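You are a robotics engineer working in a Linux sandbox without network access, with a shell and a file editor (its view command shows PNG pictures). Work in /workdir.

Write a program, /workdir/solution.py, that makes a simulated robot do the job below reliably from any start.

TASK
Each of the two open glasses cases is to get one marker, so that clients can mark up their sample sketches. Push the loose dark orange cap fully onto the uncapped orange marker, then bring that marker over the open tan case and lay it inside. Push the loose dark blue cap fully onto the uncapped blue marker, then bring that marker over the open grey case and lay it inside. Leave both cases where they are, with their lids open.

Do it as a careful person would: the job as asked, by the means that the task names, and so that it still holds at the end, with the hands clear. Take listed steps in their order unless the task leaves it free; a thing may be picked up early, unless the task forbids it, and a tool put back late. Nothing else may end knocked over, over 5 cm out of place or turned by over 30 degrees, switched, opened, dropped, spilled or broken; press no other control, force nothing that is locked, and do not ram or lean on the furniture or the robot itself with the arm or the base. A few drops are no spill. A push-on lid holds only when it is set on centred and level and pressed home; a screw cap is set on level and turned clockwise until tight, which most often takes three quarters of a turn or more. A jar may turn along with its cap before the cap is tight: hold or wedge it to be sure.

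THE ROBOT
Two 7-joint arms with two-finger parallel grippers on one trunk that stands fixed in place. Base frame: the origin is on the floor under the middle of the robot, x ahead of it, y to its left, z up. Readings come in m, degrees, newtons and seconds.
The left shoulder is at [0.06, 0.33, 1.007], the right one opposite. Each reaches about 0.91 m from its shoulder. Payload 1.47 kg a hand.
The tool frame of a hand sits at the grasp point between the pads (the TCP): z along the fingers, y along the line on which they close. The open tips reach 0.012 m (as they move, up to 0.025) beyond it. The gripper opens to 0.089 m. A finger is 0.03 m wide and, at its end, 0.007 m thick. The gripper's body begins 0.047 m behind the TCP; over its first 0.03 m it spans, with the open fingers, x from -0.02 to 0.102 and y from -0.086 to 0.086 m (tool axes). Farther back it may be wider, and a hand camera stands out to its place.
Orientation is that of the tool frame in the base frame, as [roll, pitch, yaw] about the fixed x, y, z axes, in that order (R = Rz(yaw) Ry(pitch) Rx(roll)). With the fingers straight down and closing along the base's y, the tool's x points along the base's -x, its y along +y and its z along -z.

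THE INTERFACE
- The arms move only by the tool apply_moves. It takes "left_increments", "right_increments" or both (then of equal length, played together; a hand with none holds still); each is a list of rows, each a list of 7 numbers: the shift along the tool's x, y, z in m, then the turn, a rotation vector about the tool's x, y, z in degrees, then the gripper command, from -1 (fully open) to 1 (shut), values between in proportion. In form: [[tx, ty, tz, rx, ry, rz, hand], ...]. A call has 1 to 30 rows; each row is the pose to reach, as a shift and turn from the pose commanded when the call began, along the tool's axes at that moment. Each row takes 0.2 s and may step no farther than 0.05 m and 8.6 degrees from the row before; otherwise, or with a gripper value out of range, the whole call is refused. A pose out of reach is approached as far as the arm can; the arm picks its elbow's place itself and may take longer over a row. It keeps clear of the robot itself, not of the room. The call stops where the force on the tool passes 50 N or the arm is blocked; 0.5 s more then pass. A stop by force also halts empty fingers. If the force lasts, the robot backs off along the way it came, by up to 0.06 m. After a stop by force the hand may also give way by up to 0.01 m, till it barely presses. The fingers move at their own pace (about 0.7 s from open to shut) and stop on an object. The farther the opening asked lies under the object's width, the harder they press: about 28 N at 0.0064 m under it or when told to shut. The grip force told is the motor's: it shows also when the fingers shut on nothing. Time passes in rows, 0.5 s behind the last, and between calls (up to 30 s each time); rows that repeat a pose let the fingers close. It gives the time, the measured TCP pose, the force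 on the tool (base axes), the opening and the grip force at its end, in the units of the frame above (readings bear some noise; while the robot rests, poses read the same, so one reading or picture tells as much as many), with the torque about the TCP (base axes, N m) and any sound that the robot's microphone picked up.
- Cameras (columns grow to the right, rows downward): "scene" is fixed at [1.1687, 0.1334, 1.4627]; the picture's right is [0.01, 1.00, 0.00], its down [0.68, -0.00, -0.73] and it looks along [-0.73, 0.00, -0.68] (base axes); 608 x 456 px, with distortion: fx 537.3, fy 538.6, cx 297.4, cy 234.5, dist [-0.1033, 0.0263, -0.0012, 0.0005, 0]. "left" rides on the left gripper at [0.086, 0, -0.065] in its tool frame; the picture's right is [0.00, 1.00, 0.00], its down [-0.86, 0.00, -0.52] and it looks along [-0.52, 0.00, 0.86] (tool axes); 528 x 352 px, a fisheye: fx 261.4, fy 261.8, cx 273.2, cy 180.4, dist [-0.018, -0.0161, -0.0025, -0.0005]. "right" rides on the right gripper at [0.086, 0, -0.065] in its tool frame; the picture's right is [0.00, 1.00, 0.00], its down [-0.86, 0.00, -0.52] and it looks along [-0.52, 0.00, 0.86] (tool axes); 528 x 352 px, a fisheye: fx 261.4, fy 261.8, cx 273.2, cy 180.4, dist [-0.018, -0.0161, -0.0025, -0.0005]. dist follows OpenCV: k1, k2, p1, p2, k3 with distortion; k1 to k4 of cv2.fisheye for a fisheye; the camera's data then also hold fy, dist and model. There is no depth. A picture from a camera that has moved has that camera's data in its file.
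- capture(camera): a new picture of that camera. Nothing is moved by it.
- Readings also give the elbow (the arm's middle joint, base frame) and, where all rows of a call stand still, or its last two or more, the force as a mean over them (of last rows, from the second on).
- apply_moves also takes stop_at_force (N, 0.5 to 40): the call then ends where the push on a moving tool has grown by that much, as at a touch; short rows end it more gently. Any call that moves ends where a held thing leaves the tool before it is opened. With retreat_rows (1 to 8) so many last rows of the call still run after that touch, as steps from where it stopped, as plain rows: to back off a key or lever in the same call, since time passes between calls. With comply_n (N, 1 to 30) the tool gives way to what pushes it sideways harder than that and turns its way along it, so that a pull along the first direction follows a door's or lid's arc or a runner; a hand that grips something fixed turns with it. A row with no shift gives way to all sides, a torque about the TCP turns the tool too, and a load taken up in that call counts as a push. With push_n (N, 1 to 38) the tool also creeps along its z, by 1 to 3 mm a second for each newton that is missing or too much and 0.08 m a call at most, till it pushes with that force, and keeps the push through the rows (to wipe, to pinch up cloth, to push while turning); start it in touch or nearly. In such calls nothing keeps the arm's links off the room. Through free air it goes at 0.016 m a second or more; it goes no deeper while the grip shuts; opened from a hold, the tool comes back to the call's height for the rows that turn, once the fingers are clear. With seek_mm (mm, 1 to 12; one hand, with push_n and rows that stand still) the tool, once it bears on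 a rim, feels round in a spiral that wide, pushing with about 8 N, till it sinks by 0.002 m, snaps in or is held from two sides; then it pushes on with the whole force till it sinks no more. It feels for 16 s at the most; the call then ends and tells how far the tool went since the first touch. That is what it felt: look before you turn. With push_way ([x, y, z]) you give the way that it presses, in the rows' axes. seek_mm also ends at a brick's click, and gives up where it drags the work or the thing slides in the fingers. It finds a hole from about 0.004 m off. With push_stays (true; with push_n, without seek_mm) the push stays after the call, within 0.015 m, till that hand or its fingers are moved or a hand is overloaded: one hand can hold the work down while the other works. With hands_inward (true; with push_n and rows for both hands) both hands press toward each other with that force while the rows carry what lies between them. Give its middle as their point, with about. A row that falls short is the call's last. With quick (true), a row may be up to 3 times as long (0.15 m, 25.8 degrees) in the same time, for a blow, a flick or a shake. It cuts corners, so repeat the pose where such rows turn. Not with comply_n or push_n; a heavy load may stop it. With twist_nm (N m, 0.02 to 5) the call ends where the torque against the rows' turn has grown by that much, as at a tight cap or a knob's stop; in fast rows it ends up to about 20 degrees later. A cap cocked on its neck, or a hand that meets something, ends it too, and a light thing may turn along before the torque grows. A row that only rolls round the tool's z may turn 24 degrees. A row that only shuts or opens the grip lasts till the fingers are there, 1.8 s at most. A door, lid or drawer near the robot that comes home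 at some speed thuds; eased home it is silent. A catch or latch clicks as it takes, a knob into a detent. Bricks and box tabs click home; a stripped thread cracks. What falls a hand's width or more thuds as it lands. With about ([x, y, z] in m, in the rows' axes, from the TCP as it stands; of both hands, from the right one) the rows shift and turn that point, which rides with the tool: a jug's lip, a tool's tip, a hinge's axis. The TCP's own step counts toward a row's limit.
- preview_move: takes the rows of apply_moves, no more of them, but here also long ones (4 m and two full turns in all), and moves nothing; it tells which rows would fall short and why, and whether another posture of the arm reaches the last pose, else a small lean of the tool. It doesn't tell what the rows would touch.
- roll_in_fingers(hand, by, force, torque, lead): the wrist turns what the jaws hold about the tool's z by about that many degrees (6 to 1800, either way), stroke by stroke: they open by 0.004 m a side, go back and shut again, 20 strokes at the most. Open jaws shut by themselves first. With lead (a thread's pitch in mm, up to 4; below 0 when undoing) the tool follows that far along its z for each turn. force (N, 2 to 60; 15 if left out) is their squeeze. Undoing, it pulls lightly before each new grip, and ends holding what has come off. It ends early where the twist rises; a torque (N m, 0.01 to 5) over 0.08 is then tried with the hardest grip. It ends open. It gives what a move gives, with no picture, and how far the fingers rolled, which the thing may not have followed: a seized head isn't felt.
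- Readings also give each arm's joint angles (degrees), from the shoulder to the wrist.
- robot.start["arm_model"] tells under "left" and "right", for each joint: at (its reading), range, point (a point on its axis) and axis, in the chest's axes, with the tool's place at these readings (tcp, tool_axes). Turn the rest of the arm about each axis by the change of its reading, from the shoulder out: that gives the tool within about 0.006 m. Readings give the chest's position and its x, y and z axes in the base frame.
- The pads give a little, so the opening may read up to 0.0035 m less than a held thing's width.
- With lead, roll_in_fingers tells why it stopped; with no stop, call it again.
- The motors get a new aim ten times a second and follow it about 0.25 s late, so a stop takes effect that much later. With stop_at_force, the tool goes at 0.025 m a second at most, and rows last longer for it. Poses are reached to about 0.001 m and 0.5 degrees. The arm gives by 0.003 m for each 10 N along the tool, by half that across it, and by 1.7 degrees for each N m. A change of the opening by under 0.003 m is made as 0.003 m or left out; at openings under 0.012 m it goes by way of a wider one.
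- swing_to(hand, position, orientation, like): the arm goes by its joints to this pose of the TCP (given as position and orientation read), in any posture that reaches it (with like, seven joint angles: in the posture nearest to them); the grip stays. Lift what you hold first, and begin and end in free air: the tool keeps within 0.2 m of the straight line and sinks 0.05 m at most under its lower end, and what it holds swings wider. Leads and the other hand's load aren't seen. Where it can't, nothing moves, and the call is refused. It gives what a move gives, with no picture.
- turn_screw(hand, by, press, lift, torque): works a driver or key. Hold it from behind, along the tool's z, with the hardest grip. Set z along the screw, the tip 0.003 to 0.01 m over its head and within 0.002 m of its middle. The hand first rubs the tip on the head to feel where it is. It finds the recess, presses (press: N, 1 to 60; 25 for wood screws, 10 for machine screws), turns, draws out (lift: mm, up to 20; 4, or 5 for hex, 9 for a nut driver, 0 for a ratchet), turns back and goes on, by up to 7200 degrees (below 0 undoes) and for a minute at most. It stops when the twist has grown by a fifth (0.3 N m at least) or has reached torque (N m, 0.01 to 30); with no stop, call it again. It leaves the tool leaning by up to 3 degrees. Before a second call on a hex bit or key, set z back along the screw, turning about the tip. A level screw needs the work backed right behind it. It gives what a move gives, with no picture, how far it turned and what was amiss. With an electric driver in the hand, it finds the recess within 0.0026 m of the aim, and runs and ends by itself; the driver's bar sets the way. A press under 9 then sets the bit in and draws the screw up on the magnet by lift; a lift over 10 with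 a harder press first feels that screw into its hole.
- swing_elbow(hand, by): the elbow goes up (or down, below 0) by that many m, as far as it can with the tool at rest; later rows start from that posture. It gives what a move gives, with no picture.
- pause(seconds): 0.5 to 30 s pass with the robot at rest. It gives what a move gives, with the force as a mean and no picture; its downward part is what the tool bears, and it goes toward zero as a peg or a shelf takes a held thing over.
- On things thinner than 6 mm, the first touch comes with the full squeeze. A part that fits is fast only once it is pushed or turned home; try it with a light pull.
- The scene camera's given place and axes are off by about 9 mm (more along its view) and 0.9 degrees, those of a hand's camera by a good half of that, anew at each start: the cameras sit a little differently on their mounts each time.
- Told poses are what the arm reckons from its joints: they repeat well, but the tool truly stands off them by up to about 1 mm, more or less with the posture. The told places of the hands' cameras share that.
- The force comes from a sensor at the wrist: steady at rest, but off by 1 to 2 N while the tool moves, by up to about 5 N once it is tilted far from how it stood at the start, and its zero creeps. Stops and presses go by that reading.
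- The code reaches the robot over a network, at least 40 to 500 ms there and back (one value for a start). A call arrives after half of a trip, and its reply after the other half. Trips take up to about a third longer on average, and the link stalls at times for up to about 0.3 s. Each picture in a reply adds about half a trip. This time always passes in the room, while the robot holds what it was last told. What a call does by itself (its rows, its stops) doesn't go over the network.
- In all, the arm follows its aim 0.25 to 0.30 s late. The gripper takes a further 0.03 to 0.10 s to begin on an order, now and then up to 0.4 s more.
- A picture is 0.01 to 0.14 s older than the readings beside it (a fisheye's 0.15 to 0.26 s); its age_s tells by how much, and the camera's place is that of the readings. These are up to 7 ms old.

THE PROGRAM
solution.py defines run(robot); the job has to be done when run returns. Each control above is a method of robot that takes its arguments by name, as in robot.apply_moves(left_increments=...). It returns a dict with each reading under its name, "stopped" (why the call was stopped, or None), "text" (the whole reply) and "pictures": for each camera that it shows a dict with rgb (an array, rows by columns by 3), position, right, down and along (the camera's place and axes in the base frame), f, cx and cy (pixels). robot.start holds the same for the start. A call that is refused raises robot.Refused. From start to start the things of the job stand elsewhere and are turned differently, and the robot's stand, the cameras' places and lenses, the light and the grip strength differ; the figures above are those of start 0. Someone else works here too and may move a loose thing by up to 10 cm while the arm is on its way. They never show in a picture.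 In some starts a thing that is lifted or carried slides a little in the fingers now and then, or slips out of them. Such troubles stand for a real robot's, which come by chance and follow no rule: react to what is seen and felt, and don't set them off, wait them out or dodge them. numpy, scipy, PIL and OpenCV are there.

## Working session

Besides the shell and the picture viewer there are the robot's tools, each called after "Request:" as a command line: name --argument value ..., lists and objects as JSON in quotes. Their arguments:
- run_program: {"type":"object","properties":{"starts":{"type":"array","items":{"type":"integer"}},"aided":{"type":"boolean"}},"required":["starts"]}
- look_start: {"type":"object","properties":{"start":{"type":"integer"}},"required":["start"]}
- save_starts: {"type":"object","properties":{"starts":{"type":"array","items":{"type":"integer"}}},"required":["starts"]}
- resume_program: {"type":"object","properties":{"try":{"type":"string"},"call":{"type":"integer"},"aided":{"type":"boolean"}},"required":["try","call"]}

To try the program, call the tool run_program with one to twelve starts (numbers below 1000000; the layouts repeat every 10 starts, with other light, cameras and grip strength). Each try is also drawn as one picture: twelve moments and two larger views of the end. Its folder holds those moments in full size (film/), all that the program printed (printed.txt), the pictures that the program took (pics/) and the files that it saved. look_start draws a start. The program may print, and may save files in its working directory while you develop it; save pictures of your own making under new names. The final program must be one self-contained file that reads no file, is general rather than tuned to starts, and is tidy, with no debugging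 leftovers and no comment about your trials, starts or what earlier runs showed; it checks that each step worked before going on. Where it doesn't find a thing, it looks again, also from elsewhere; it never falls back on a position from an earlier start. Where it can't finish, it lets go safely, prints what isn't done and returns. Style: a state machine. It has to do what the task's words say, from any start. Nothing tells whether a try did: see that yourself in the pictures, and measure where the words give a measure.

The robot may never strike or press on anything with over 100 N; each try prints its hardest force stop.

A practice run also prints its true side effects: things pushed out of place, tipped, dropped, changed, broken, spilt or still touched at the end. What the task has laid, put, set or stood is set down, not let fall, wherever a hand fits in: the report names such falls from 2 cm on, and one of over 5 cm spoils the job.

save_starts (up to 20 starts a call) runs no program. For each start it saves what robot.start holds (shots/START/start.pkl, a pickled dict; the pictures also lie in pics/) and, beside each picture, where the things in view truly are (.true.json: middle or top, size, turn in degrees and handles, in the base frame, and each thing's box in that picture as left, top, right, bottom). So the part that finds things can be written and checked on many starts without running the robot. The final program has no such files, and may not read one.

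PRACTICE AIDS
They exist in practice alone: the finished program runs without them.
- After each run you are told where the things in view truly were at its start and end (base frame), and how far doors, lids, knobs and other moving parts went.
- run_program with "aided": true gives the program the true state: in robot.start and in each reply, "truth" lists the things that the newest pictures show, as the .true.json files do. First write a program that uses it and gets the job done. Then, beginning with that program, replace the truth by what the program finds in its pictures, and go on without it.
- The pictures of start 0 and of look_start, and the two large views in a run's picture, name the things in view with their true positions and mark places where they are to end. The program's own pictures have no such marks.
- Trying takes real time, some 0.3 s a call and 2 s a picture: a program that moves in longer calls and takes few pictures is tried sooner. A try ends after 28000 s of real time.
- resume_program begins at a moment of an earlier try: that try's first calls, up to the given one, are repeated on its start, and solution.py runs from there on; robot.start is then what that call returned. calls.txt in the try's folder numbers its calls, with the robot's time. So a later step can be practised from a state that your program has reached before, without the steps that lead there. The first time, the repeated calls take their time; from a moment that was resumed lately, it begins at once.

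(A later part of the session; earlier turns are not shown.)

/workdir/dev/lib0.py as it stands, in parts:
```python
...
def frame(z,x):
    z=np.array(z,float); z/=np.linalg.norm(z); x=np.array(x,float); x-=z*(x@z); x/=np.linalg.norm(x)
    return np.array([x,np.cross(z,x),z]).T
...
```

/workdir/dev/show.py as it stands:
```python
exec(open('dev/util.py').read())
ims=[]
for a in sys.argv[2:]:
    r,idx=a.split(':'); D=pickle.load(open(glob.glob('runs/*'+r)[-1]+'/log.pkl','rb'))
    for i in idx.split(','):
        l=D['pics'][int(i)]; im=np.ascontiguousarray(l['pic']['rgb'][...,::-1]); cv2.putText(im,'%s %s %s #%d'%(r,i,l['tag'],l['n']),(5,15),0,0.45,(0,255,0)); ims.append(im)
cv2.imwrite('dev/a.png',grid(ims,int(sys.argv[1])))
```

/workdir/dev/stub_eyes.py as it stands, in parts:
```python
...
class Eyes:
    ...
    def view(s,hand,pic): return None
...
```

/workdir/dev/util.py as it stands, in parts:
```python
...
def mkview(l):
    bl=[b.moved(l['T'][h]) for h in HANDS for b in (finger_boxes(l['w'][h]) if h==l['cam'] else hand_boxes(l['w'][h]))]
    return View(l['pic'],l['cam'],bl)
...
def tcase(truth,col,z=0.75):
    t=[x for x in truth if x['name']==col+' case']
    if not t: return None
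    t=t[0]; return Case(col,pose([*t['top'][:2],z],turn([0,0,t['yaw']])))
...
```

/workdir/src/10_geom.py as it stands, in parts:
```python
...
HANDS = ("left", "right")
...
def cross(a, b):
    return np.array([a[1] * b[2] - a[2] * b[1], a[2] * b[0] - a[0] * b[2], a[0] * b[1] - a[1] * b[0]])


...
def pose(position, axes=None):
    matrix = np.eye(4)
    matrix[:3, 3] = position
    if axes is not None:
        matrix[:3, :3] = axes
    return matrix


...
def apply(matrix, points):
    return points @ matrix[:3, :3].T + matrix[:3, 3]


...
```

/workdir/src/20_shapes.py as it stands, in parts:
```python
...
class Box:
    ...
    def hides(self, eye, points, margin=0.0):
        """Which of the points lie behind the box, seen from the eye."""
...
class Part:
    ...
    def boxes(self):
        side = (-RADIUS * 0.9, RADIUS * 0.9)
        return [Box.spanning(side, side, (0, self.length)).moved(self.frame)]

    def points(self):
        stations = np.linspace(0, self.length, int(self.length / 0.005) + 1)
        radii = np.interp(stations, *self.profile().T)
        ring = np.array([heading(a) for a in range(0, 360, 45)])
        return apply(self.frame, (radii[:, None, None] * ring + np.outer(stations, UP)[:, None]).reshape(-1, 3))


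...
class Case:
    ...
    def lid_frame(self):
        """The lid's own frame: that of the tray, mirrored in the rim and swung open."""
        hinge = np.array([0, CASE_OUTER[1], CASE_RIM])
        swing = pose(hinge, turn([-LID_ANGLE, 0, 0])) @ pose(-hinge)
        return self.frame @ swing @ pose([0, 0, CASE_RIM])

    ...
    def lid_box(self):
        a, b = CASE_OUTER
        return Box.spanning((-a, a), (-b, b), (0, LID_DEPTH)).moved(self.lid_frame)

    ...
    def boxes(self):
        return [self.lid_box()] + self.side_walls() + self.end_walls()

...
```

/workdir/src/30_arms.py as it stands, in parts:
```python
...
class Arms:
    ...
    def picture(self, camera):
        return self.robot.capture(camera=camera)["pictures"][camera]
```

Request:
run_program --starts '[26,27,28,30,32,33]' --aided true

```text
start 26: the program ran to its end; ended at 511 s after 308 calls; force stops 0; side effects: none; picture: runs/012_start26/film.png
truly, at the start (base frame, m): carrot orange marker middle [0.695, 0.02, 0.758], turned -90.0 degrees; tan case top [0.523, 0.247, 0.752], turned 16.0 degrees; harbour blue marker middle [0.625, -0.03, 0.758], turned -90.0 degrees; grey case top [0.604, -0.196, 0.752], turned 3.0 degrees; grey case lid middle [0.601, -0.135, 0.808], turned to 100.0 degrees (shut 0.0, open 100.0); tan case lid middle [0.506, 0.306, 0.808], turned to 100.0 degrees (shut 0.0, open 100.0); grey glasses case middle [0.604, -0.196, 0.761], turned 3.0 degrees; tan glasses case middle [0.523, 0.247, 0.761], turned 16.0 degrees; harbour blue marker cap middle [0.58, 0.11, 0.769], turned -90.0 degrees; carrot orange marker cap middle [0.68, 0.1, 0.769], turned -90.0 degrees
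truly, at the end (base frame, m): carrot orange marker middle [0.519, 0.245, 0.76], turned -74.0 degrees; tan case top [0.523, 0.247, 0.752], turned 16.0 degrees; harbour blue marker middle [0.6, -0.197, 0.76], turned -87.0 degrees; grey case top [0.604, -0.196, 0.752], turned 3.0 degrees; tan case lid middle [0.506, 0.306, 0.808], turned to 100.0 degrees (shut 0.0, open 100.0); carrot orange marker cap middle [0.58, 0.263, 0.76], turned -74.0 degrees; tan glasses case middle [0.523, 0.247, 0.761], turned 16.0 degrees; grey glasses case middle [0.604, -0.196, 0.761], turned 3.0 degrees; harbour blue marker cap middle [0.664, -0.193, 0.76], turned -86.0 degrees; grey case lid middle [0.601, -0.135, 0.808], turned to 100.0 degrees (shut 0.0, open 100.0); caliper slide middle [0.827, -0.367, 0.753], slid to 0.0 (shut 0.0, open 0.15); eraser middle [0.83, -0.26, 0.756], turned -20.0 degrees; caliper middle [0.824, -0.434, 0.752], turned -90.0 degrees; black felt pen cap middle [0.886, -0.112, 0.757], turned -120.0 degrees; lens cloth middle [0.97, -0.5, 0.75], its own corners [[0.89, -0.431, 0.75], [0.9, -0.58, 0.75], [1.05, -0.57, 0.75], [1.04, -0.42, 0.75]], 100% lying open
truly, parts that move: grey case lid turns from 0 (shut) to 100 (open) degrees: 100 at the start, 100 to 100 on the way, 100 at the end; tan case lid turns from 0 (shut) to 100 (open) degrees: 100 at the start, 100 to 100 on the way, 100 at the end; caliper slide slides from 0 (shut) to 150 (open) mm: 0 at the start, 0 to 0 on the way, 0 at the end; ruler roller turns from 0 (shut) to 360 (open) degrees: 0.1 at the start, 0.1 to 0.1 on the way, 0.1 at the end
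['Both markers are capped and lie in their cases.']

start 27: the program ran to its end; ended at 1154 s after 782 calls; force stops 0; side effects: marker orange/cap tipped; picture: runs/012_start27/film.png
truly, at the start (base frame, m): carrot orange marker middle [0.645, 0.02, 0.758], turned -90.0 degrees; tan case top [0.642, 0.174, 0.752], turned -11.0 degrees; harbour blue marker middle [0.575, -0.03, 0.758], turned -90.0 degrees; grey case top [0.497, -0.247, 0.752], turned -120.0 degrees; grey case lid middle [0.55, -0.277, 0.808], turned to 100.0 degrees (shut 0.0, open 100.0); harbour blue marker cap middle [0.53, 0.11, 0.769], turned -90.0 degrees; grey glasses case middle [0.497, -0.247, 0.761], turned -120.0 degrees; tan case lid middle [0.654, 0.234, 0.808], turned to 100.0 degrees (shut 0.0, open 100.0); carrot orange marker cap middle [0.63, 0.1, 0.769], turned -90.0 degrees; tan glasses case middle [0.642, 0.174, 0.761], turned -11.0 degrees
truly, at the end (base frame, m): carrot orange marker middle [0.441, -0.052, 0.758], turned 179.0 degrees; tan case top [0.642, 0.174, 0.752], turned -11.0 degrees; harbour blue marker middle [0.494, -0.249, 0.76], turned -30.0 degrees; grey case top [0.497, -0.246, 0.752], turned -120.0 degrees; grey case lid middle [0.55, -0.277, 0.808], turned to 100.0 degrees (shut 0.0, open 100.0); tan case lid middle [0.654, 0.234, 0.808], turned to 100.0 degrees (shut 0.0, open 100.0); grey glasses case middle [0.497, -0.246, 0.761], turned -120.0 degrees; harbour blue marker cap middle [0.526, -0.194, 0.76], turned 150.0 degrees; tan glasses case middle [0.642, 0.174, 0.761], turned -11.0 degrees; caliper slide middle [0.777, -0.367, 0.753], slid to 0.0 (shut 0.0, open 0.15); eraser middle [0.78, -0.26, 0.756],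 turned -20.0 degrees; caliper middle [0.774, -0.434, 0.752], turned -90.0 degrees; carrot orange marker cap middle [0.441, 0.043, 0.757], turned 178.0 degrees; black felt pen cap middle [0.836, -0.112, 0.757], turned -120.0 degrees; lens cloth middle [0.92, -0.5, 0.75], its own corners [[0.84, -0.431, 0.75], [0.85, -0.58, 0.75], [1.0, -0.57, 0.75], [0.99, -0.42, 0.75]], 100% lying open
truly, parts that move: grey case lid turns from 0 (shut) to 100 (open) degrees: 100 at the start, 100 to 100 on the way, 100 at the end; tan case lid turns from 0 (shut) to 100 (open) degrees: 100 at the start, 100 to 100 on the way, 100 at the end; caliper slide slides from 0 (shut) to 150 (open) mm: 0 at the start, 0 to 0 on the way, 0 at the end; ruler roller turns from 0 (shut) to 360 (open) degrees: 0.1 at the start, 0.1 to 0.1 on the way, 0.1 at the end
['Not done: the orange marker does not lie capped in the tan case.']

start 28: the program ran to its end; ended at 609 s after 466 calls; force stops 0; side effects: none; picture: runs/012_start28/film.png
truly, at the start (base frame, m): carrot orange marker middle [0.595, -0.03, 0.758], turned -90.0 degrees; tan case top [0.423, 0.247, 0.752], turned 53.0 degrees; harbour blue marker middle [0.525, -0.08, 0.758], turned -90.0 degrees; grey case top [0.421, -0.281, 0.752], turned -102.0 degrees; grey case lid middle [0.481, -0.293, 0.808], turned to 100.0 degrees (shut 0.0, open 100.0); tan case lid middle [0.374, 0.283, 0.808], turned to 100.0 degrees (shut 0.0, open 100.0); grey glasses case middle [0.421, -0.281, 0.761], turned -102.0 degrees; tan glasses case middle [0.423, 0.247, 0.761], turned 53.0 degrees; harbour blue marker cap middle [0.48, 0.06, 0.769], turned -90.0 degrees; carrot orange marker cap middle [0.58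, 0.05, 0.769], turned -90.0 degrees; eraser middle [0.73, -0.31, 0.756], turned -20.0 degrees; black felt pen cap middle [0.786, -0.162, 0.757], turned -120.0 degrees; caliper slide middle [0.727, -0.417, 0.753], slid to 0.0 (shut 0.0, open 0.15); caliper middle [0.724, -0.484, 0.752], turned -90.0 degrees
truly, at the end (base frame, m): carrot orange marker middle [0.422, 0.244, 0.76], turned -37.0 degrees; tan case top [0.423, 0.247, 0.752], turned 53.0 degrees; harbour blue marker middle [0.54, -0.064, 0.758], turned 0.0 degrees; grey case lid middle [0.481, -0.293, 0.808], turned to 100.0 degrees (shut 0.0, open 100.0); carrot orange marker cap middle [0.46, 0.295, 0.76], turned 143.0 degrees; tan case lid middle [0.374, 0.283, 0.808], turned to 100.0 degrees (shut 0.0, open 100.0); grey glasses case middle [0.421, -0.281, 0.761], turned -102.0 degrees; tan glasses case middle [0.423, 0.247, 0.761], turned 53.0 degrees; eraser middle [0.73, -0.31, 0.756], turned -20.0 degrees; caliper slide middle [0.727, -0.417, 0.753], slid to 0.0 (shut 0.0, open 0.15); caliper middle [0.724, -0.484, 0.752], turned -90.0 degrees; black felt pen cap middle [0.786, -0.162, 0.757], turned -120.0 degrees; harbour blue marker cap middle [0.54, 0.0, 0.758], turned 0.0 degrees; sunglasses sketch middle [0.918, 0.286, 0.75], its own corners [[0.744, 0.318, 0.75], [0.843, 0.126, 0.75], [1.091, 0.254, 0.75], [0.992, 0.446, 0.75]], 100% lying open
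truly, parts that move: grey case lid turns from 0 (shut) to 100 (open) degrees: 100 at the start, 100 to 100 on the way, 100 at the end; tan case lid turns from 0 (shut) to 100 (open) degrees: 100 at the start, 100 to 100 on the way, 100 at the end; caliper slide slides from 0 (shut) to 150 (open) mm: 0 at the start, 0 to 0 on the way, 0 at the end; ruler roller turns from 0 (shut) to 360 (open) degrees: 0.1 at the start, 0.1 to 0.1 on the way, 0.1 at the end
solution.py:786: RuntimeWarning: invalid value encountered in arcsin
  lean = np.degrees(np.arcsin(tool[:3, 2] @ case.frame[:3, 1]))
['Not done: the blue marker does not lie capped in the grey case.']

start 30: the program ran to its end; ended at 307 s after 206 calls; force stops 0; side effects: marker blue/cap tipped; picture: runs/012_start30/film.png
truly, at the start (base frame, m): carrot orange marker middle [0.695, 0.02, 0.758], turned -90.0 degrees; tan case top [0.58, 0.4, 0.752], turned -40.0 degrees; harbour blue marker middle [0.625, -0.03, 0.758], turned -90.0 degrees; grey case top [0.524, -0.138, 0.752], turned -18.0 degrees; grey case lid middle [0.543, -0.08, 0.808], turned to 100.0 degrees (shut 0.0, open 100.0); grey glasses case middle [0.524, -0.138, 0.761], turned -18.0 degrees; tan case lid middle [0.619, 0.447, 0.808], turned to 100.0 degrees (shut 0.0, open 100.0); tan glasses case middle [0.58, 0.4, 0.761], turned -40.0 degrees; harbour blue marker cap middle [0.58, 0.11, 0.769], turned -90.0 degrees; carrot orange marker cap middle [0.68, 0.1, 0.769], turned -90.0 degrees
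truly, at the end (base frame, m): carrot orange marker middle [0.573, 0.405, 0.76], turned -129.0 degrees; tan case top [0.576, 0.403, 0.752], turned -40.0 degrees; harbour blue marker middle [0.69, -0.039, 0.758], turned -2.0 degrees; grey case top [0.524, -0.138, 0.752], turned -18.0 degrees; carrot orange marker cap middle [0.622, 0.365, 0.76], turned -129.0 degrees; tan case lid middle [0.616, 0.449, 0.808], turned to 100.0 degrees (shut 0.0, open 100.0); tan glasses case middle [0.576, 0.403, 0.761], turned -40.0 degrees; grey glasses case middle [0.524, -0.138, 0.761], turned -18.0 degrees; caliper slide middle [0.827, -0.367, 0.753], slid to 0.0 (shut 0.0, open 0.15); grey case lid middle [0.543, -0.08, 0.808], turned to 100.0 degrees (shut 0.0, open 100.0); eraser middle [0.83, -0.26, 0.756], turned -20.0 degrees; caliper middle [0.824, -0.434, 0.752], turned -90.0 degrees; harbour blue marker cap middle [0.668, 0.026, 0.757], turned -29.0 degrees; black felt pen cap middle [0.886, -0.112, 0.757], turned -120.0 degrees; lens cloth middle [0.97, -0.5, 0.75], its own corners [[0.89, -0.431, 0.75], [0.9, -0.58, 0.75], [1.05, -0.57, 0.75], [1.04, -0.42, 0.75]], 100% lying open; sunglasses sketch middle [1.018, 0.336, 0.75], its own corners [[0.844, 0.368, 0.75], [0.943, 0.176, 0.75], [1.191, 0.304, 0.75], [1.092, 0.496, 0.75]], 100% lying open
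truly, parts that move: grey case lid turns from 0 (shut) to 100 (open) degrees: 100 at the start, 100 to 100 on the way, 100 at the end; tan case lid turns from 0 (shut) to 100 (open) degrees: 100 at the start, 100 to 100 on the way, 100 at the end; caliper slide slides from 0 (shut) to 150 (open) mm: 0 at the start, 0 to 0 on the way, 0 at the end; ruler roller turns from 0 (shut) to 360 (open) degrees: 0.1 at the start, 0.1 to 0.1 on the way, 0.1 at the end
['The orange marker slipped out of the left hand.', 'The blue marker slipped out of the right hand.', 'The blue cap slipped out of the left hand.', 'Not done: the blue marker does not lie capped in the grey case.']

start 32: the program ran to its end; ended at 620 s after 435 calls; force stops 0; side effects: marker orange/cap tipped; marker blue is still touched; picture: runs/012_start32/film.png
truly, at the start (base frame, m): carrot orange marker middle [0.695, -0.03, 0.758], turned -90.0 degrees; tan case top [0.492, 0.247, 0.752], turned -62.0 degrees; harbour blue marker middle [0.625, -0.08, 0.758], turned -90.0 degrees; grey case top [0.669, -0.182, 0.752], turned -20.0 degrees; tan case lid middle [0.546, 0.276, 0.808], turned to 100.0 degrees (shut 0.0, open 100.0); tan glasses case middle [0.492, 0.247, 0.761], turned -62.0 degrees; harbour blue marker cap middle [0.58, 0.06, 0.769], turned -90.0 degrees; grey case lid middle [0.689, -0.125, 0.808], turned to 100.0 degrees (shut 0.0, open 100.0); carrot orange marker cap middle [0.68, 0.05, 0.769], turned -90.0 degrees; grey glasses case middle [0.669, -0.182, 0.761], turned -20.0 degrees
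truly, at the end (base frame, m): carrot orange marker middle [0.642, 0.081, 0.758], turned -179.0 degrees; tan case top [0.492, 0.247, 0.752], turned -62.0 degrees; harbour blue marker middle [0.62, -0.08, 0.802], turned -90.0 degrees; grey case top [0.669, -0.182, 0.752], turned -19.0 degrees; grey case lid middle [0.689, -0.125, 0.808], turned to 100.0 degrees (shut 0.0, open 100.0); tan case lid middle [0.546, 0.276, 0.808], turned to 100.0 degrees (shut 0.0, open 100.0); harbour blue marker cap middle [0.58, 0.06, 0.769], turned -90.0 degrees; grey glasses case middle [0.669, -0.182, 0.761], turned -19.0 degrees; carrot orange marker cap middle [0.7, 0.0, 0.757], turned -178.0 degrees; tan glasses case middle [0.492, 0.247, 0.761], turned -62.0 degrees; black felt pen cap middle [0.886, -0.162, 0.757], turned -120.0 degrees; eraser middle [0.83, -0.31, 0.756], turned -20.0 degrees; caliper slide middle [0.827, -0.417, 0.753], slid to 0.0 (shut 0.0, open 0.15); sunglasses sketch middle [1.018, 0.286, 0.75], its own corners [[0.844, 0.318, 0.75], [0.943, 0.126, 0.75], [1.191, 0.254, 0.75], [1.092, 0.446, 0.75]], 100% lying open; ruler roller middle [1.005, -0.058, 0.759], turned to 0.1 degrees (shut 0.0, open 360.0); blank sheet middle [0.884, 0.632, 0.75], its own corners [[0.854, 0.806, 0.75], [0.708, 0.647, 0.75], [0.913, 0.458, 0.75], [1.06, 0.617, 0.75]], 100% lying open
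truly, parts that move: tan case lid turns from 0 (shut) to 100 (open) degrees: 100 at the start, 100 to 100 on the way, 100 at the end; grey case lid turns from 0 (shut) to 100 (open) degrees: 100 at the start, 100 to 100 on the way, 100 at the end; caliper slide slides from 0 (shut) to 150 (open) mm: 0 at the start, 0 to 0 on the way, 0 at the end; ruler roller turns from 0 (shut) to 360 (open) degrees: 0.1 at the start, 0.1 to 0.1 on the way, 0.1 at the end
['The orange cap slipped out of the right hand.', 'Not done: the orange marker does not lie capped in the tan case.', 'Not done: the blue marker does not lie capped in the grey case.']

start 33: the program ran to its end; ended at 446 s after 303 calls; force stops 0; side effects: none; picture: runs/012_start33/film.png
truly, at the start (base frame, m): carrot orange marker middle [0.695, -0.03, 0.758], turned -90.0 degrees; tan case top [0.688, 0.165, 0.752], turned 80.0 degrees; harbour blue marker middle [0.625, -0.08, 0.758], turned -90.0 degrees; grey case top [0.615, -0.241, 0.752], turned -156.0 degrees; tan case lid middle [0.628, 0.175, 0.808], turned to 100.0 degrees (shut 0.0, open 100.0); harbour blue marker cap middle [0.58, 0.06, 0.769], turned -90.0 degrees; grey glasses case middle [0.615, -0.241, 0.761], turned -156.0 degrees; grey case lid middle [0.64, -0.297, 0.808], turned to 100.0 degrees (shut 0.0, open 100.0); tan glasses case middle [0.688, 0.165, 0.761], turned 80.0 degrees; carrot orange marker cap middle [0.68, 0.05, 0.769], turned -90.0 degrees
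truly, at the end (base frame, m): carrot orange marker middle [0.687, 0.172, 0.76], turned 170.0 degrees; tan case top [0.689, 0.168, 0.752], turned 80.0 degrees; harbour blue marker middle [0.611, -0.245, 0.76], turned -66.0 degrees; grey case top [0.614, -0.242, 0.752], turned -156.0 degrees; grey case lid middle [0.639, -0.297, 0.808], turned to 100.0 degrees (shut 0.0, open 100.0); grey glasses case middle [0.614, -0.242, 0.761], turned -156.0 degrees; tan case lid middle [0.629, 0.178, 0.808], turned to 100.0 degrees (shut 0.0, open 100.0); harbour blue marker cap middle [0.669, -0.219, 0.76], turned -66.0 degrees; tan glasses case middle [0.689, 0.168, 0.761], turned 80.0 degrees; eraser middle [0.83, -0.31, 0.756], turned -20.0 degrees; carrot orange marker cap middle [0.676, 0.109, 0.76], turned 170.0 degrees; caliper slide middle [0.827, -0.417, 0.753], slid to 0.0 (shut 0.0, open 0.15); caliper middle [0.824, -0.484, 0.752], turned -90.0 degrees; black felt pen cap middle [0.886, -0.162, 0.757], turned -120.0 degrees; sunglasses sketch middle [1.018, 0.286, 0.75], its own corners [[0.844, 0.318, 0.75], [0.943, 0.126, 0.75], [1.191, 0.254, 0.75], [1.092, 0.446, 0.75]], 100% lying open
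truly, parts that move: tan case lid turns from 0 (shut) to 100 (open) degrees: 100 at the start, 100 to 100 on the way, 100 at the end; grey case lid turns from 0 (shut) to 100 (open) degrees: 100 at the start, 100 to 100 on the way, 100 at the end; caliper slide slides from 0 (shut) to 150 (open) mm: 0 at the start, 0 to 0 on the way, 0 at the end; ruler roller turns from 0 (shut) to 360 (open) degrees: 0.1 at the start, 0.1 to 0.1 on the way, 0.1 at the end
['Both markers are capped and lie in their cases.']
```

```bash
cd /workdir && cat > dev/s.sh <<'E'
#!/bin/bash
for r in "$@"; do echo "== $r"; sed -e "s/('//g; s/', '/ /g; s/', / /g; s/'))//g; s/ t=[0-9]*//; s/; the commanded.*//" runs/*$r/spy.txt | cut -c1-110 | tr -s ' ' | tr '\n' ';' ; echo; done
E
chmod +x dev/s.sh; dev/s.sh 012_start27 012_start28 012_start30 012_start32; grep -h closed runs/012*/spy.txt
```

```text
== 012_start27
#0 survey ;#9 take left orange marker;#26 set_down left;#35 take right orange cap;#47 set_down right;#57 take right orange cap; #65 stopped in row 10 (right hand): the force on the tool changed by as much as was asked; the [];#67 take right orange cap;#83 take right orange cap;#99 take right orange cap;#116 take right orange cap;#134 take right orange cap;#151 set_down right;#160 take right orange cap; #166 stopped in row 10 (right hand): the force on the tool changed by as much as was asked; the [];#168 take right orange cap;#178 set_down right;#188 slip_on ;#228 take left orange marker;#242 set_down left;#251 take right orange cap;#266 set_down right;#275 slip_on ;#311 slip_on ;#353 take left orange marker;#367 set_down left;#376 take right orange cap;#387 set_down right;#396 slip_on ;#434 take left orange marker;#446 set_down left;#455 take right orange cap;#469 set_down right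;#478 slip_on ;#518 take left orange marker;#530 set_down left;#540 take left orange cap;#551 set_down left;#561 slip_on ;#601 slip_on ;#641 give_up ;#641 take right blue marker;#654 set_down right;#663 take left blue cap;#675 set_down left;#685 take left blue cap;#696 set_down left;#706 slip_on ;#728 press_home ; #750 snap []; closed 17.5 of 15.5 push 14.5;#759 take right blue marker;#769 lay ;#779 confirm ;#780 finish ;Not done: the orange marker does not lie capped in the tan case.;
== 012_start28
#0 survey ;#9 take left orange marker;#25 set_down left;#34 take left orange cap;#47 set_down left;#57 take left orange cap;#69 set_down left;#78 slip_on ;#105 press_home ; #131 snap []; closed 21.7 of 21.5 push 18.7;#141 take left orange marker;#151 lay ;#162 confirm ;#163 take right blue marker;#176 set_down right;#185 take left blue cap;#198 set_down left;#208 take left blue cap;#220 set_down left;#229 slip_on ;#251 press_home ; #271 snap []; closed 9.4 of 9.5 push 16.0;#280 take right blue marker;#291 lay ;#292 set_down right;#302 take right blue marker;#313 lay ;#314 set_down right;#323 take right blue marker;#334 lay ;#335 set_down right;#344 take right blue marker;#354 lay ;#355 set_down right;#364 take right blue marker;#374 lay ;#375 set_down right;#384 take right blue marker;#393 lay ;#394 set_down right;#403 take right blue marker;#414 lay ;#415 set_down right;#424 take right blue marker;#435 lay ;#436 set_down right;#445 take right blue marker;#455 give_up ;#464 finish ;Not done: the blue marker does not lie capped in the grey case.;
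== 012_start30
#0 survey ;#9 take left orange marker; #22 stopped in row 7 (left hand): the held thing left the tool;The orange marker slipped out of the left hand.;#23 search ;#27 take left orange marker;#38 set_down left;#48 take left orange cap;#57 set_down left;#67 take left orange cap;#79 set_down left;#88 slip_on ;#112 press_home ; #132 snap []; closed 12.8 of 10.4 push 11.0;#141 take left orange marker;#151 lay ;#162 confirm ;#163 take right blue marker;#174 set_down right; #177 stopped in row 19 (right hand): the held thing left the tool;The blue marker slipped out of the right hand.;#178 search ;#184 take left blue cap;#196 set_down left; #199 stopped in row 19 (left hand): the held thing left the tool;The blue cap slipped out of the left hand.;#200 search ;#204 take right blue cap;#206 take right blue cap;#206 take right blue cap;#206 take right blue cap;#206 take right blue cap;#206 take right blue cap;#206 take right blue cap;#206 take right blue cap;#206 take right blue cap;#206 take right blue cap;#206 take right blue cap;#206 take right blue cap;#206 take right blue cap;#206 take right blue cap;#206 take right blue cap;#206 take right blue cap;#206 take right blue cap;#206 take right blue cap;#206 take right blue cap;#206 take right blue cap;#206 take right blue cap;#206 take right blue cap;#206 give_up ;#206 finish ;Not done: the blue marker does not lie capped in the grey case.;
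== 012_start32
#0 survey ;#9 take left orange marker;#24 set_down left;#34 take right orange cap;#47 set_down right;#57 take right orange cap;#67 set_down right;#76 take right orange cap;#87 set_down right;#96 take right orange cap;#106 set_down right; #111 stopped in row 5 (right hand): the held thing left the tool;The orange cap slipped out of the right hand.;#112 search ;#119 take right orange cap;#133 set_down right;#142 take right orange cap;#153 set_down right;#162 take right orange cap;#171 set_down right;#180 take right orange cap;#189 set_down right;#198 take right orange cap;#209 set_down right;#218 take right orange cap;#229 set_down right;#238 take right orange cap;#248 set_down right;#257 take right orange cap;#268 set_down right;#277 take right orange cap;#288 set_down right;#297 take right orange cap;#308 set_down right;#317 take right orange cap;#328 set_down right;#337 take right orange cap;#348 set_down right;#357 take right orange cap;#367 set_down right;#376 take right orange cap;#387 give_up ;#396 take right blue marker; #403 stopped in row 7 (right hand): the force on the tool changed by as much as was asked; the [];#405 take right blue marker;#416 set_down right;#417 set_down right;#418 set_down right;#419 set_down right;#420 set_down right;#421 set_down right;#422 set_down right;#423 set_down right;#424 set_down right;#425 set_down right;#426 set_down right;#427 set_down right;#428 set_down right;#429 set_down right;#430 set_down right;#431 set_down right;#432 set_down right;#433 set_down right;#434 give_up ;#435 finish ;Not done: the orange marker does not lie capped in the tan case.;Not done: the blue marker does not lie capped in the grey case.;
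   closed 19.7 of 18.5 push 25.6
   closed 11.9 of 9.5 push 29.0
   closed 17.5 of 15.5 push 14.5
   closed 21.7 of 21.5 push 18.7
   closed 9.4 of 9.5 push 16.0
   closed 12.8 of 10.4 push 11.0
   closed 12.1 of 11.5 push 25.2
   closed 16.8 of 16.0 push 12.5
```

```bash
cd /workdir && cat > dev/ls.py <<'E'
exec(open('dev/util.py').read())
D=pickle.load(open(glob.glob('runs/*'+sys.argv[1])[-1]+'/log.pkl','rb')); lo,hi=int(sys.argv[2]),int(sys.argv[3]); pat=sys.argv[4]
for i,l in enumerate(D['pics']):
    if lo<=l['n']<=hi: print(i,l['n'],l['tag'],l['cam'],[(t['centre'],t['yaw'],t['tilt']) for t in l['truth'] if pat in t['name']])
E
python3 dev/ls.py 012_start27 44 165 'orange marker cap' | awk 'NR<14 || NR%3==0'; python3 dev/show.py 3 012_start27:15,16,17,18,19,20
```

```text
15 45 take right [([0.63, 0.1, 0.769], -90.0, 0)]
16 48 set_down right [([0.633, 0.074, 0.806], -90.0, 0)]
17 52 set_down right [([0.62, 0.062, 0.786], 76.0, 60)]
18 57 set_down right [([0.619, 0.063, 0.757], -82.0, 92)]
19 63 take right [([0.619, 0.063, 0.757], -82.0, 92)]
20 67 take right [([0.614, 0.063, 0.798], -97.0, 91)]
21 70 take right [([0.614, 0.063, 0.796], -20.0, 91)]
22 76 take right [([0.614, 0.063, 0.796], 58.0, 91)]
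23 80 take right [([0.614, 0.063, 0.796], 135.0, 91)]
24 83 take right [([0.614, 0.062, 0.796], -150.0, 91)]
25 87 take right [([0.614, 0.062, 0.796], -73.0, 91)]
26 91 take right [([0.622, 0.065, 0.796], -175.0, 91)]
27 95 take right [([0.618, 0.048, 0.803], -101.0, 94)]
29 105 take right [([0.618, 0.047, 0.796], 58.0, 91)]
32 116 take right [([0.617, 0.046, 0.796], -72.0, 91)]
35 128 take right [([0.626, 0.038, 0.796], -12.0, 91)]
38 144 take right [([0.623, 0.047, 0.757], 81.0, 92)]
41 155 set_down right [([0.708, -0.099, 0.777], 17.0, 92)]
```

View /workdir/dev/a.png

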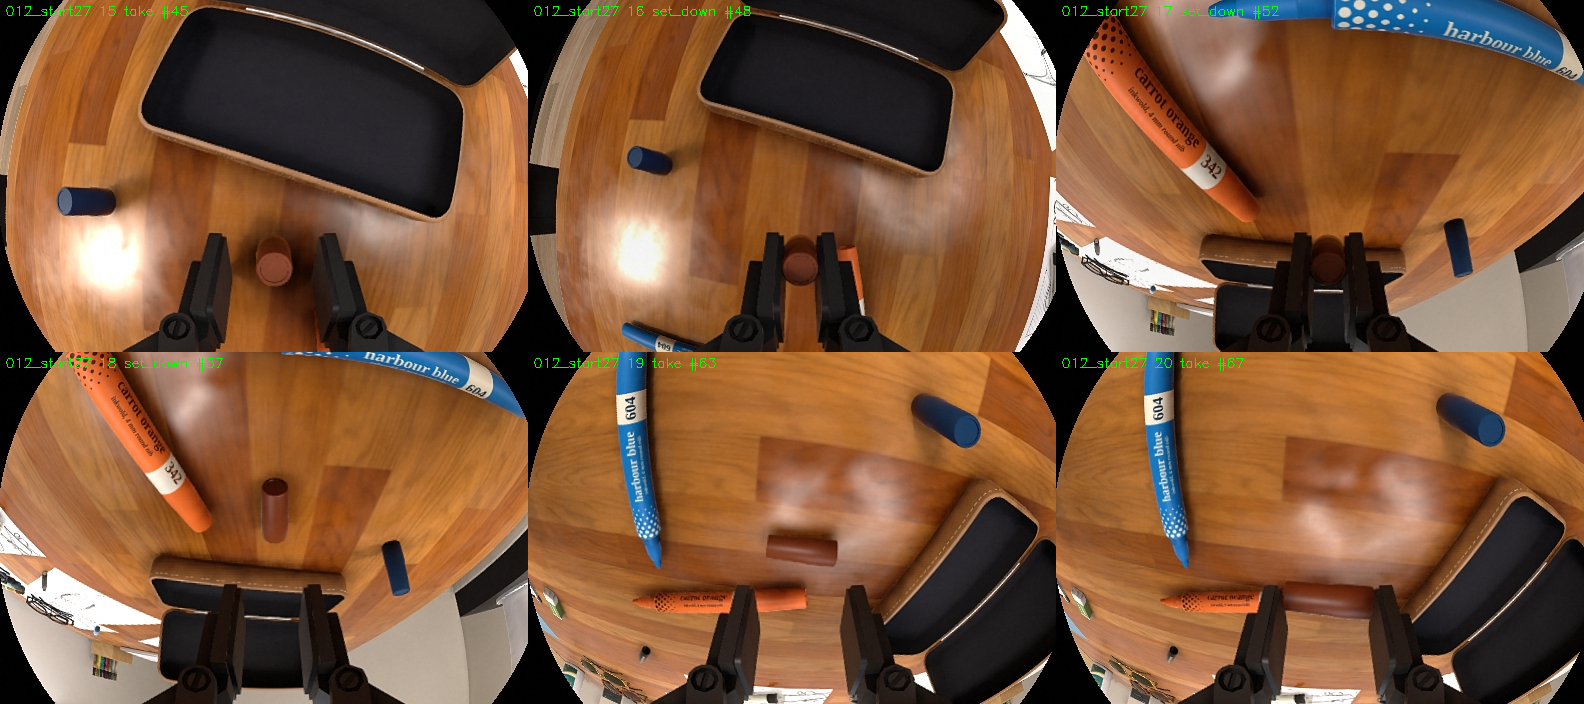

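```bash
cd /workdir && cat > src/40_view.py <<'E'


# ---------------------------------------------------------------- pictures

def blur(image, sigma):
    return cv2.GaussianBlur(image, (0, 0), sigma)


def disc(radius):
    return cv2.getStructuringElement(cv2.MORPH_ELLIPSE, (2 * radius + 1,) * 2)


def plane(low, high, spacing, height):
    """A level grid of points."""
    xs, ys = (np.arange(a, b, spacing, dtype=np.float32) for a, b in zip(low, high))
    return np.stack([*np.meshgrid(xs, ys, indexing="ij"), np.full((len(xs), len(ys)), height, np.float32)], -1)


def sample(image, pixels):
    pixels = np.asarray(pixels, np.float32)
    grid = pixels if pixels.ndim == 3 else pixels[None]
    values = cv2.remap(image, grid[..., 0], grid[..., 1], cv2.INTER_LINEAR, borderMode=cv2.BORDER_REPLICATE)
    return values if pixels.ndim == 3 else values[0]


class View:
    """A hand camera's picture, with the camera's pose and the hands that block it."""

    def __init__(self, picture, hand, blockers):
        self.hand, self.blockers = hand, blockers
        self.rgb = picture["rgb"].astype(np.float32)
        self.focal = np.array([picture["f"], picture["fy"]])
        self.centre = np.array([picture["cx"], picture["cy"]])
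        self.bend = np.asarray(picture["dist"], float)
        left, _, right = np.linalg.svd(np.array([picture[k] for k in ("right", "down", "along")]).T)
        self.told = self.frame = pose(picture["position"], left @ right)
        red, green, blue = cv2.split(blur(self.rgb, 1.0) + 1)
        wood = (red > 35) & (green > 0.40 * red) & (green < 0.82 * red) & (blue < 0.52 * red)
        self.wood = cv2.erode(wood.astype(np.float32), disc(3))

    @property
    def eye(self):
        return self.frame[:3, 3]

    def correct(self, mount):
        self.frame = self.told @ pose(mount[:3], Rotation.from_rotvec(mount[3:6]).as_matrix())
        return self

    def project(self, points):
        local = (points - self.eye) @ self.frame[:3, :3]
        off = np.hypot(local[..., 0], local[..., 1]) + 1e-12
        angle = np.minimum(np.arctan2(off, local[..., 2]), 1.3)
        bent = angle * np.polyval([*self.bend[3::-1], 1.0], angle * angle)
        return self.centre + self.focal * local[..., :2] * (bent / off)[..., None]

    def inside(self, pixels, border=3):
        size = np.array(self.rgb.shape[1::-1])
        lit = np.linalg.norm((pixels - self.centre) / self.focal, axis=-1) < 0.96
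        return lit & ((pixels >= border) & (pixels < size - 1 - border)).all(-1)

    def shows(self, points, boxes=(), margin=0.001):
        seen = self.inside(self.project(points))
        for box in (*self.blockers, *boxes):
            seen &= ~box.hides(self.eye, points, margin)
        return seen

    def steep(self, points, least=0.5):
        """Which of the points are looked down on, not seen at a grazing angle."""
        rays = points - self.eye
        return -rays[..., 2] > least * np.linalg.norm(rays, axis=-1)


def grain(view, grid, sigma):
    """The table's grain as one view shows it on a grid: values, their slopes by the unknowns, validity."""
    pixels = view.project(grid)
    valid = (sample(view.wood, pixels) * (view.inside(pixels) & view.steep(grid, 0.55)) > 0.99).astype(np.float32)
    light = np.log(sample(view.rgb, pixels)[..., :2].sum(-1) + 10) * valid
    fine, coarse = (blur(light, s) / (blur(valid, s) + 1e-6) for s in (sigma, 4 * sigma))
    rays = grid - view.eye
    gx, gy = np.gradient(fine - coarse, grid[1, 0, 0] - grid[0, 0, 0])
    slope = np.stack([gx, gy, -(gx * rays[..., 0] + gy * rays[..., 1]) / rays[..., 2]], -1)
    local = slope @ view.frame[:3, :3]
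    slopes = np.concatenate([-local, -np.cross(rays @ view.frame[:3, :3], local), slope[..., 2:]], -1)
    return fine - coarse, slopes, cv2.erode(valid, disc(int(2 * sigma))) > 0


def calibrate(views):
    """Both cameras' mount errors and the table's height: those that make the views of its grain agree."""
    unknowns = np.zeros(13)
    prior = np.diag(1 / np.array(([0.005] * 3 + [0.01] * 3) * 2 + [TABLE_DOUBT]) ** 2)
    for spacing, sigma, rounds in ((0.004, 1.3, 4), (0.002, 1.0, 3), (0.0012, 1.0, 2)):
        for _ in range(rounds):
            normal, gradient = prior.copy(), -prior @ unknowns
            for first, hand in zip((0, 6), HANDS):
                own, columns = [v for v in views if v.hand == hand], [*range(first, first + 6), 12]
                middle = np.mean([v.eye[:2] for v in own], axis=0)
                grid = plane(middle - 0.2, middle + 0.2, spacing, TABLE_HEIGHT + unknowns[12])
                layers = [grain(v.correct(unknowns[columns]), grid, sigma) for v in own]
                for (a, slopes_a, valid_a), (b, slopes_b, valid_b) in itertools.combinations(layers, 2):
                    both = valid_a & valid_b
                    if both.sum() > 100:
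                        error, slopes = (a - b)[both], slopes_a[both] - slopes_b[both]
                        spread = 1.5 * np.median(abs(error))
                        weight = 1 / (1 + (error / (2 * spread)) ** 2) / (12 * (spread * sigma) ** 2)
                        normal[np.ix_(columns, columns)] += slopes.T @ (slopes * weight[:, None])
                        gradient[columns] -= slopes.T @ (weight * error)
            unknowns += np.linalg.solve(normal, gradient)
    return {"left": unknowns[:6], "right": unknowns[6:12]}, TABLE_HEIGHT + unknowns[12]
E
sed -i 's/^JOBS = \(.*\)$/JOBS = \1\n\n# The height of the table is refined by eye; so far off it may be.\nTABLE_HEIGHT, TABLE_DOUBT = 0.75, 0.01/' src/00_head.py
cat > dev/cal.py <<'E'
exec(open('dev/util.py').read())
for r in sys.argv[1:]:
    D=pickle.load(open(r+'/log.pkl','rb')); V=[mkview(l) for l in D['pics'][:8]]
    t=time.time(); M,z=calibrate(V); pickle.dump((M,z),open(r+'/cal.pkl','wb'))
    print(r[5:],'z %.4f'%z,*[np.round(np.r_[M[h][:3]*1000,np.degrees(M[h][3:])],1) for h in HANDS],'%.1fs'%(time.time()-t))
E
python3 dev/cal.py runs/008* runs/009* runs/010* runs/011* runs/012*
```

```text
008_start2 z 0.7500 [-0.3 -2.4  1.1 -0.5 -0.7  0.4] [-0.1 -4.7 -1.9 -0.2  0.  -0.6] 1.0s
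009_start21 z 0.7496 [ 3.1  1.1  7.9  0.5 -0.2  0.2] [-1.2  3.9  0.1 -0.5  0.8 -0.6] 0.9s
009_start23 z 0.7501 [-0.1  3.4 -2.2 -0.4 -0.4 -0. ] [-3.3 -1.3 -8.8  0.3 -0.   0.2] 0.9s
009_start24 z 0.7501 [-2.5 -3.   0.6 -0.1  0.   0.6] [ 5.  -4.9  7.5  0.2  0.7 -0. ] 0.9s
009_start25 z 0.7487 [ 3.3  1.8  5.8 -0.1  0.2 -0.6] [ 2.   2.5  3.3  0.  -0.4  0.1] 0.9s
010_start25 z 0.7487 [ 3.3  1.8  5.8 -0.1  0.2 -0.6] [ 1.9  2.4  3.3  0.  -0.4  0.1] 1.0s
011_start25 z 0.7489 [ 3.4  1.8  6.1 -0.1  0.2 -0.5] [ 2.   2.5  3.2  0.  -0.4  0.1] 0.9s
012_start26 z 0.7498 [-1.4  1.4 -2.5  0.  -0.2 -0. ] [-2.9 -1.2 -8.1 -0.8  0.5  0. ] 0.9s
012_start27 z 0.7501 [ 5.6  2.4 -5.8  0.1  0.4 -0.2] [-0.8 -4.3  2.5  0.6  0.6  0. ] 0.9s
012_start28 z 0.7505 [-5.9  9.5 -8.3 -0.3  0.1 -0.2] [ 2.3 -0.8 -7.9 -0.8 -0.6 -0.4] 1.0s
012_start30 z 0.7502 [-4.9  7.1 -0.7 -0.4  0.4 -0.1] [ 0.7 10.   6.2  0.5  0.4 -0.5] 0.9s
012_start32 z 0.7485 [ 5.9  5.4 -3.2 -0.2  0.2  0.1] [ 0.9  1.3 -3.8 -0.4  0.3 -0.3] 0.8s
012_start33 z 0.7493 [ 5.7 -5.5  4.1 -0.2 -0.6 -0. ] [ 6.8 -1.1  2.9 -0.   0.4 -0.3] 0.9s
```

```bash
cd /workdir && python3 - <<'E'
s=open('src/40_view.py').read()
s=s.replace("def calibrate(views):","def calibrate(views, doubt):").replace("[TABLE_DOUBT]","[doubt]")
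open('src/40_view.py','w').write(s)
h=open('src/00_head.py').read()
h=h.replace("# The height of the table is refined by eye; so far off it may be.\nTABLE_HEIGHT, TABLE_DOUBT = 0.75, 0.01","# The table's height is taken as built unless the cameras find it off by more than this.\nTABLE_HEIGHT, TABLE_DOUBT = 0.75, 0.003")
open('src/00_head.py','w').write(h)
E
sed -i 's/calibrate(V)/calibrate(V,1e-6)/' dev/cal.py; python3 dev/cal.py runs/008* runs/009* runs/011* runs/012* >/dev/null
cat > dev/col.py <<'E'
exec(open('dev/util.py').read())
NM={'orange':'carrot orange marker','blue':'harbour blue marker'}
S={}
for r in sorted(glob.glob('runs/*/cal.pkl')):
    r=r[:-8]
    if '010_' in r or '009_start25' in r: continue
    D=pickle.load(open(r+'/log.pkl','rb')); M,z=pickle.load(open(r+'/cal.pkl','rb')); P=D['pics']
    V=[mkview(l).correct(M[l['cam']]) for l in P[:40]]
    ref={h:np.median(np.vstack([v.rgb[v.wood>0] for v in V[:8] if v.hand==h]),0) for h in HANDS}
    row={}
    for l,v in zip(P,V):
        tr={t['name']:t for t in l['truth']}; im=np.log(blur(v.rgb,0.8)+6)-np.log(ref[v.hand]+6)
        cs=[c for c in(tcase(l['truth'],k) for k in('tan','grey')) if c]; bx=[b for c in cs for b in c.boxes()]
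        def add(k,pts,boxes=bx):
            ok=v.shows(pts,boxes,0.003)&(np.linalg.norm(pts-v.eye,axis=1)<0.36)
            if ok.any(): row.setdefault(k,[]).append(sample(im,v.project(pts[ok])))
        for c,n in NM.items():
            m,k=tr.get(n),tr.get(n+' cap')
            if m and l['n']<30 and m['yaw']==-90 and m['centre'][2]<0.759:
                add(c,np.array([np.add(m['centre'],[s-.075,d,0]) for s in np.r_[.004:.032:.003,.054:.1:.003,.122:.136:.003] for d in(-.003,0,.003)]))
                add('white',np.array([np.add(m['centre'],[s-.075,d,.005]) for s in(.040,.043,.046) for d in(-.003,0,.003)]))
            if k and k['tilt']==0 and k['centre'][2]<0.771: add(c+'cap',np.array([np.add(k['centre'],[a,b,s]) for s in np.r_[-.014:.019:.003] for a,b in((0,0),(.003,0),(-.003,0),(0,.003),(0,-.003))]))
        if l['n']<100:
          for c in cs:
            add('lining',apply(c.frame,np.array([[x,y,.0225] for x in np.r_[-.07:.071:.01] for y in np.r_[-.028:.029:.007]])),[k.lid_box() for k in cs])
            if (v.eye-c.lid_frame[:3,3])@c.lid_frame[:3,2]>0.06: add(c.colour,apply(c.lid_frame,np.array([[x,y,.022] for x in np.r_[-.06:.061:.01] for y in np.r_[-.02:.021:.01]])),[])
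        row.setdefault('wood',[]).append(im[v.wood>0][::60])
    for k in row: S.setdefault(k,{})[r]=np.vstack(row[k])
    print(r[5:],ref['left'],ref['right'])
pickle.dump(S,open('dev/S.pkl','wb'))
f=lambda a: np.stack([a[:,1],a[:,0]-a[:,1],a[:,2]-a[:,1]],1)
for k in S:
    A=f(np.vstack(list(S[k].values()))); med=np.array([np.median(f(a),0) for a in S[k].values()])
    print('%-10s'%k,*['%s %5.2f %5.2f %5.2f [%5.2f %5.2f] |'%(n,*np.percentile(A[:,i],[5,50,95]),med[:,i].min(),med[:,i].max()) for i,n in enumerate(('G','R-G','B-G'))])
im=np.full((500,1500,3),255,np.uint8); C=dict(wood=(150,200,220),orange=(0,120,255),blue=(255,120,0),orangecap=(0,0,160),bluecap=(120,0,0),white=(200,200,200),lining=(0,0,0),tan=(0,170,0),grey=(200,0,200))
for k in C:
    A=f(np.vstack(list(S[k].values()))); A=A[np.random.permutation(len(A))[:30000 if k=='wood' else 2500]]
    for g,r,b in A:
        for o,(x,y) in enumerate(((r*150+320,200-g*120),(b*150+100,200-g*120),(r*150+320,400-b*150))): cv2.circle(im,(int(x+500*o),int(y)),0,C[k],-1)
cv2.imwrite('dev/a.png',im)
E
python3 dev/col.py
```

```text
008_start2 [142.  85.  37.] [214. 124.  56.]
009_start21 [127.  74.  31.] [150.  90.  41.]
009_start23 [167.  98.  41.] [156.  94.  42.]
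009_start24 [154.  91.  39.] [163.  97.  42.]
011_start25 [157.  94.  39.] [162.  96.  43.]
012_start26 [142.  85.  36.] [179. 102.  46.]
012_start27 [140.  85.  37.] [151.  89.  39.]
012_start28 [155.  87.  34.] [153.  88.  37.]
012_start30 [151.  89.  38.] [165. 103.  49.]
012_start32 [144.  85.  38.] [151.  92.  41.]
012_start33 [172. 102.  41.] [161. 100.  43.]
orangecap  G -1.50 -0.92 -0.18 [-1.11 -0.61] | R-G  0.03  0.38  0.55 [ 0.24  0.44] | B-G -0.22 -0.02  0.49 [-0.07  0.20] |
bluecap    G -1.56 -1.06 -0.26 [-1.27 -0.93] | R-G -1.06 -0.75 -0.35 [-1.01 -0.63] | B-G  0.93  1.15  1.26 [ 1.11  1.22] |
lining     G -1.95 -1.27 -0.77 [-1.43 -1.07] | R-G -0.51 -0.46 -0.39 [-0.47 -0.44] | B-G  0.74  0.84  0.90 [ 0.78  0.86] |
wood       G -0.53  0.01  0.35 [-0.08  0.05] | R-G -0.13 -0.01  0.16 [-0.02  0.00] | B-G -0.28  0.04  0.38 [-0.01  0.09] |
orange     G -0.44  0.15  0.50 [ 0.03  0.30] | R-G -0.07  0.22  0.37 [ 0.04  0.25] | B-G -0.33 -0.00  0.38 [-0.08  0.13] |
blue       G -0.57  0.11  0.47 [-0.20  0.23] | R-G -1.85 -1.38 -0.81 [-1.47 -1.29] | B-G  0.94  1.16  1.24 [ 1.13  1.17] |
white      G  0.41  0.81  1.01 [ 0.62  0.94] | R-G -0.53 -0.45 -0.39 [-0.52 -0.43] | B-G  0.61  0.67  0.75 [ 0.63  0.72] |
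grey       G -1.14 -0.68 -0.35 [-1.03 -0.45] | R-G -0.38 -0.29 -0.13 [-0.36 -0.16] | B-G  0.52  0.67  0.74 [ 0.52  0.72] |
tan        G -0.89 -0.52 -0.13 [-0.75 -0.40] | R-G -0.12  0.03  0.15 [-0.01  0.10] | B-G  0.00  0.15  0.33 [ 0.10  0.19] |
```

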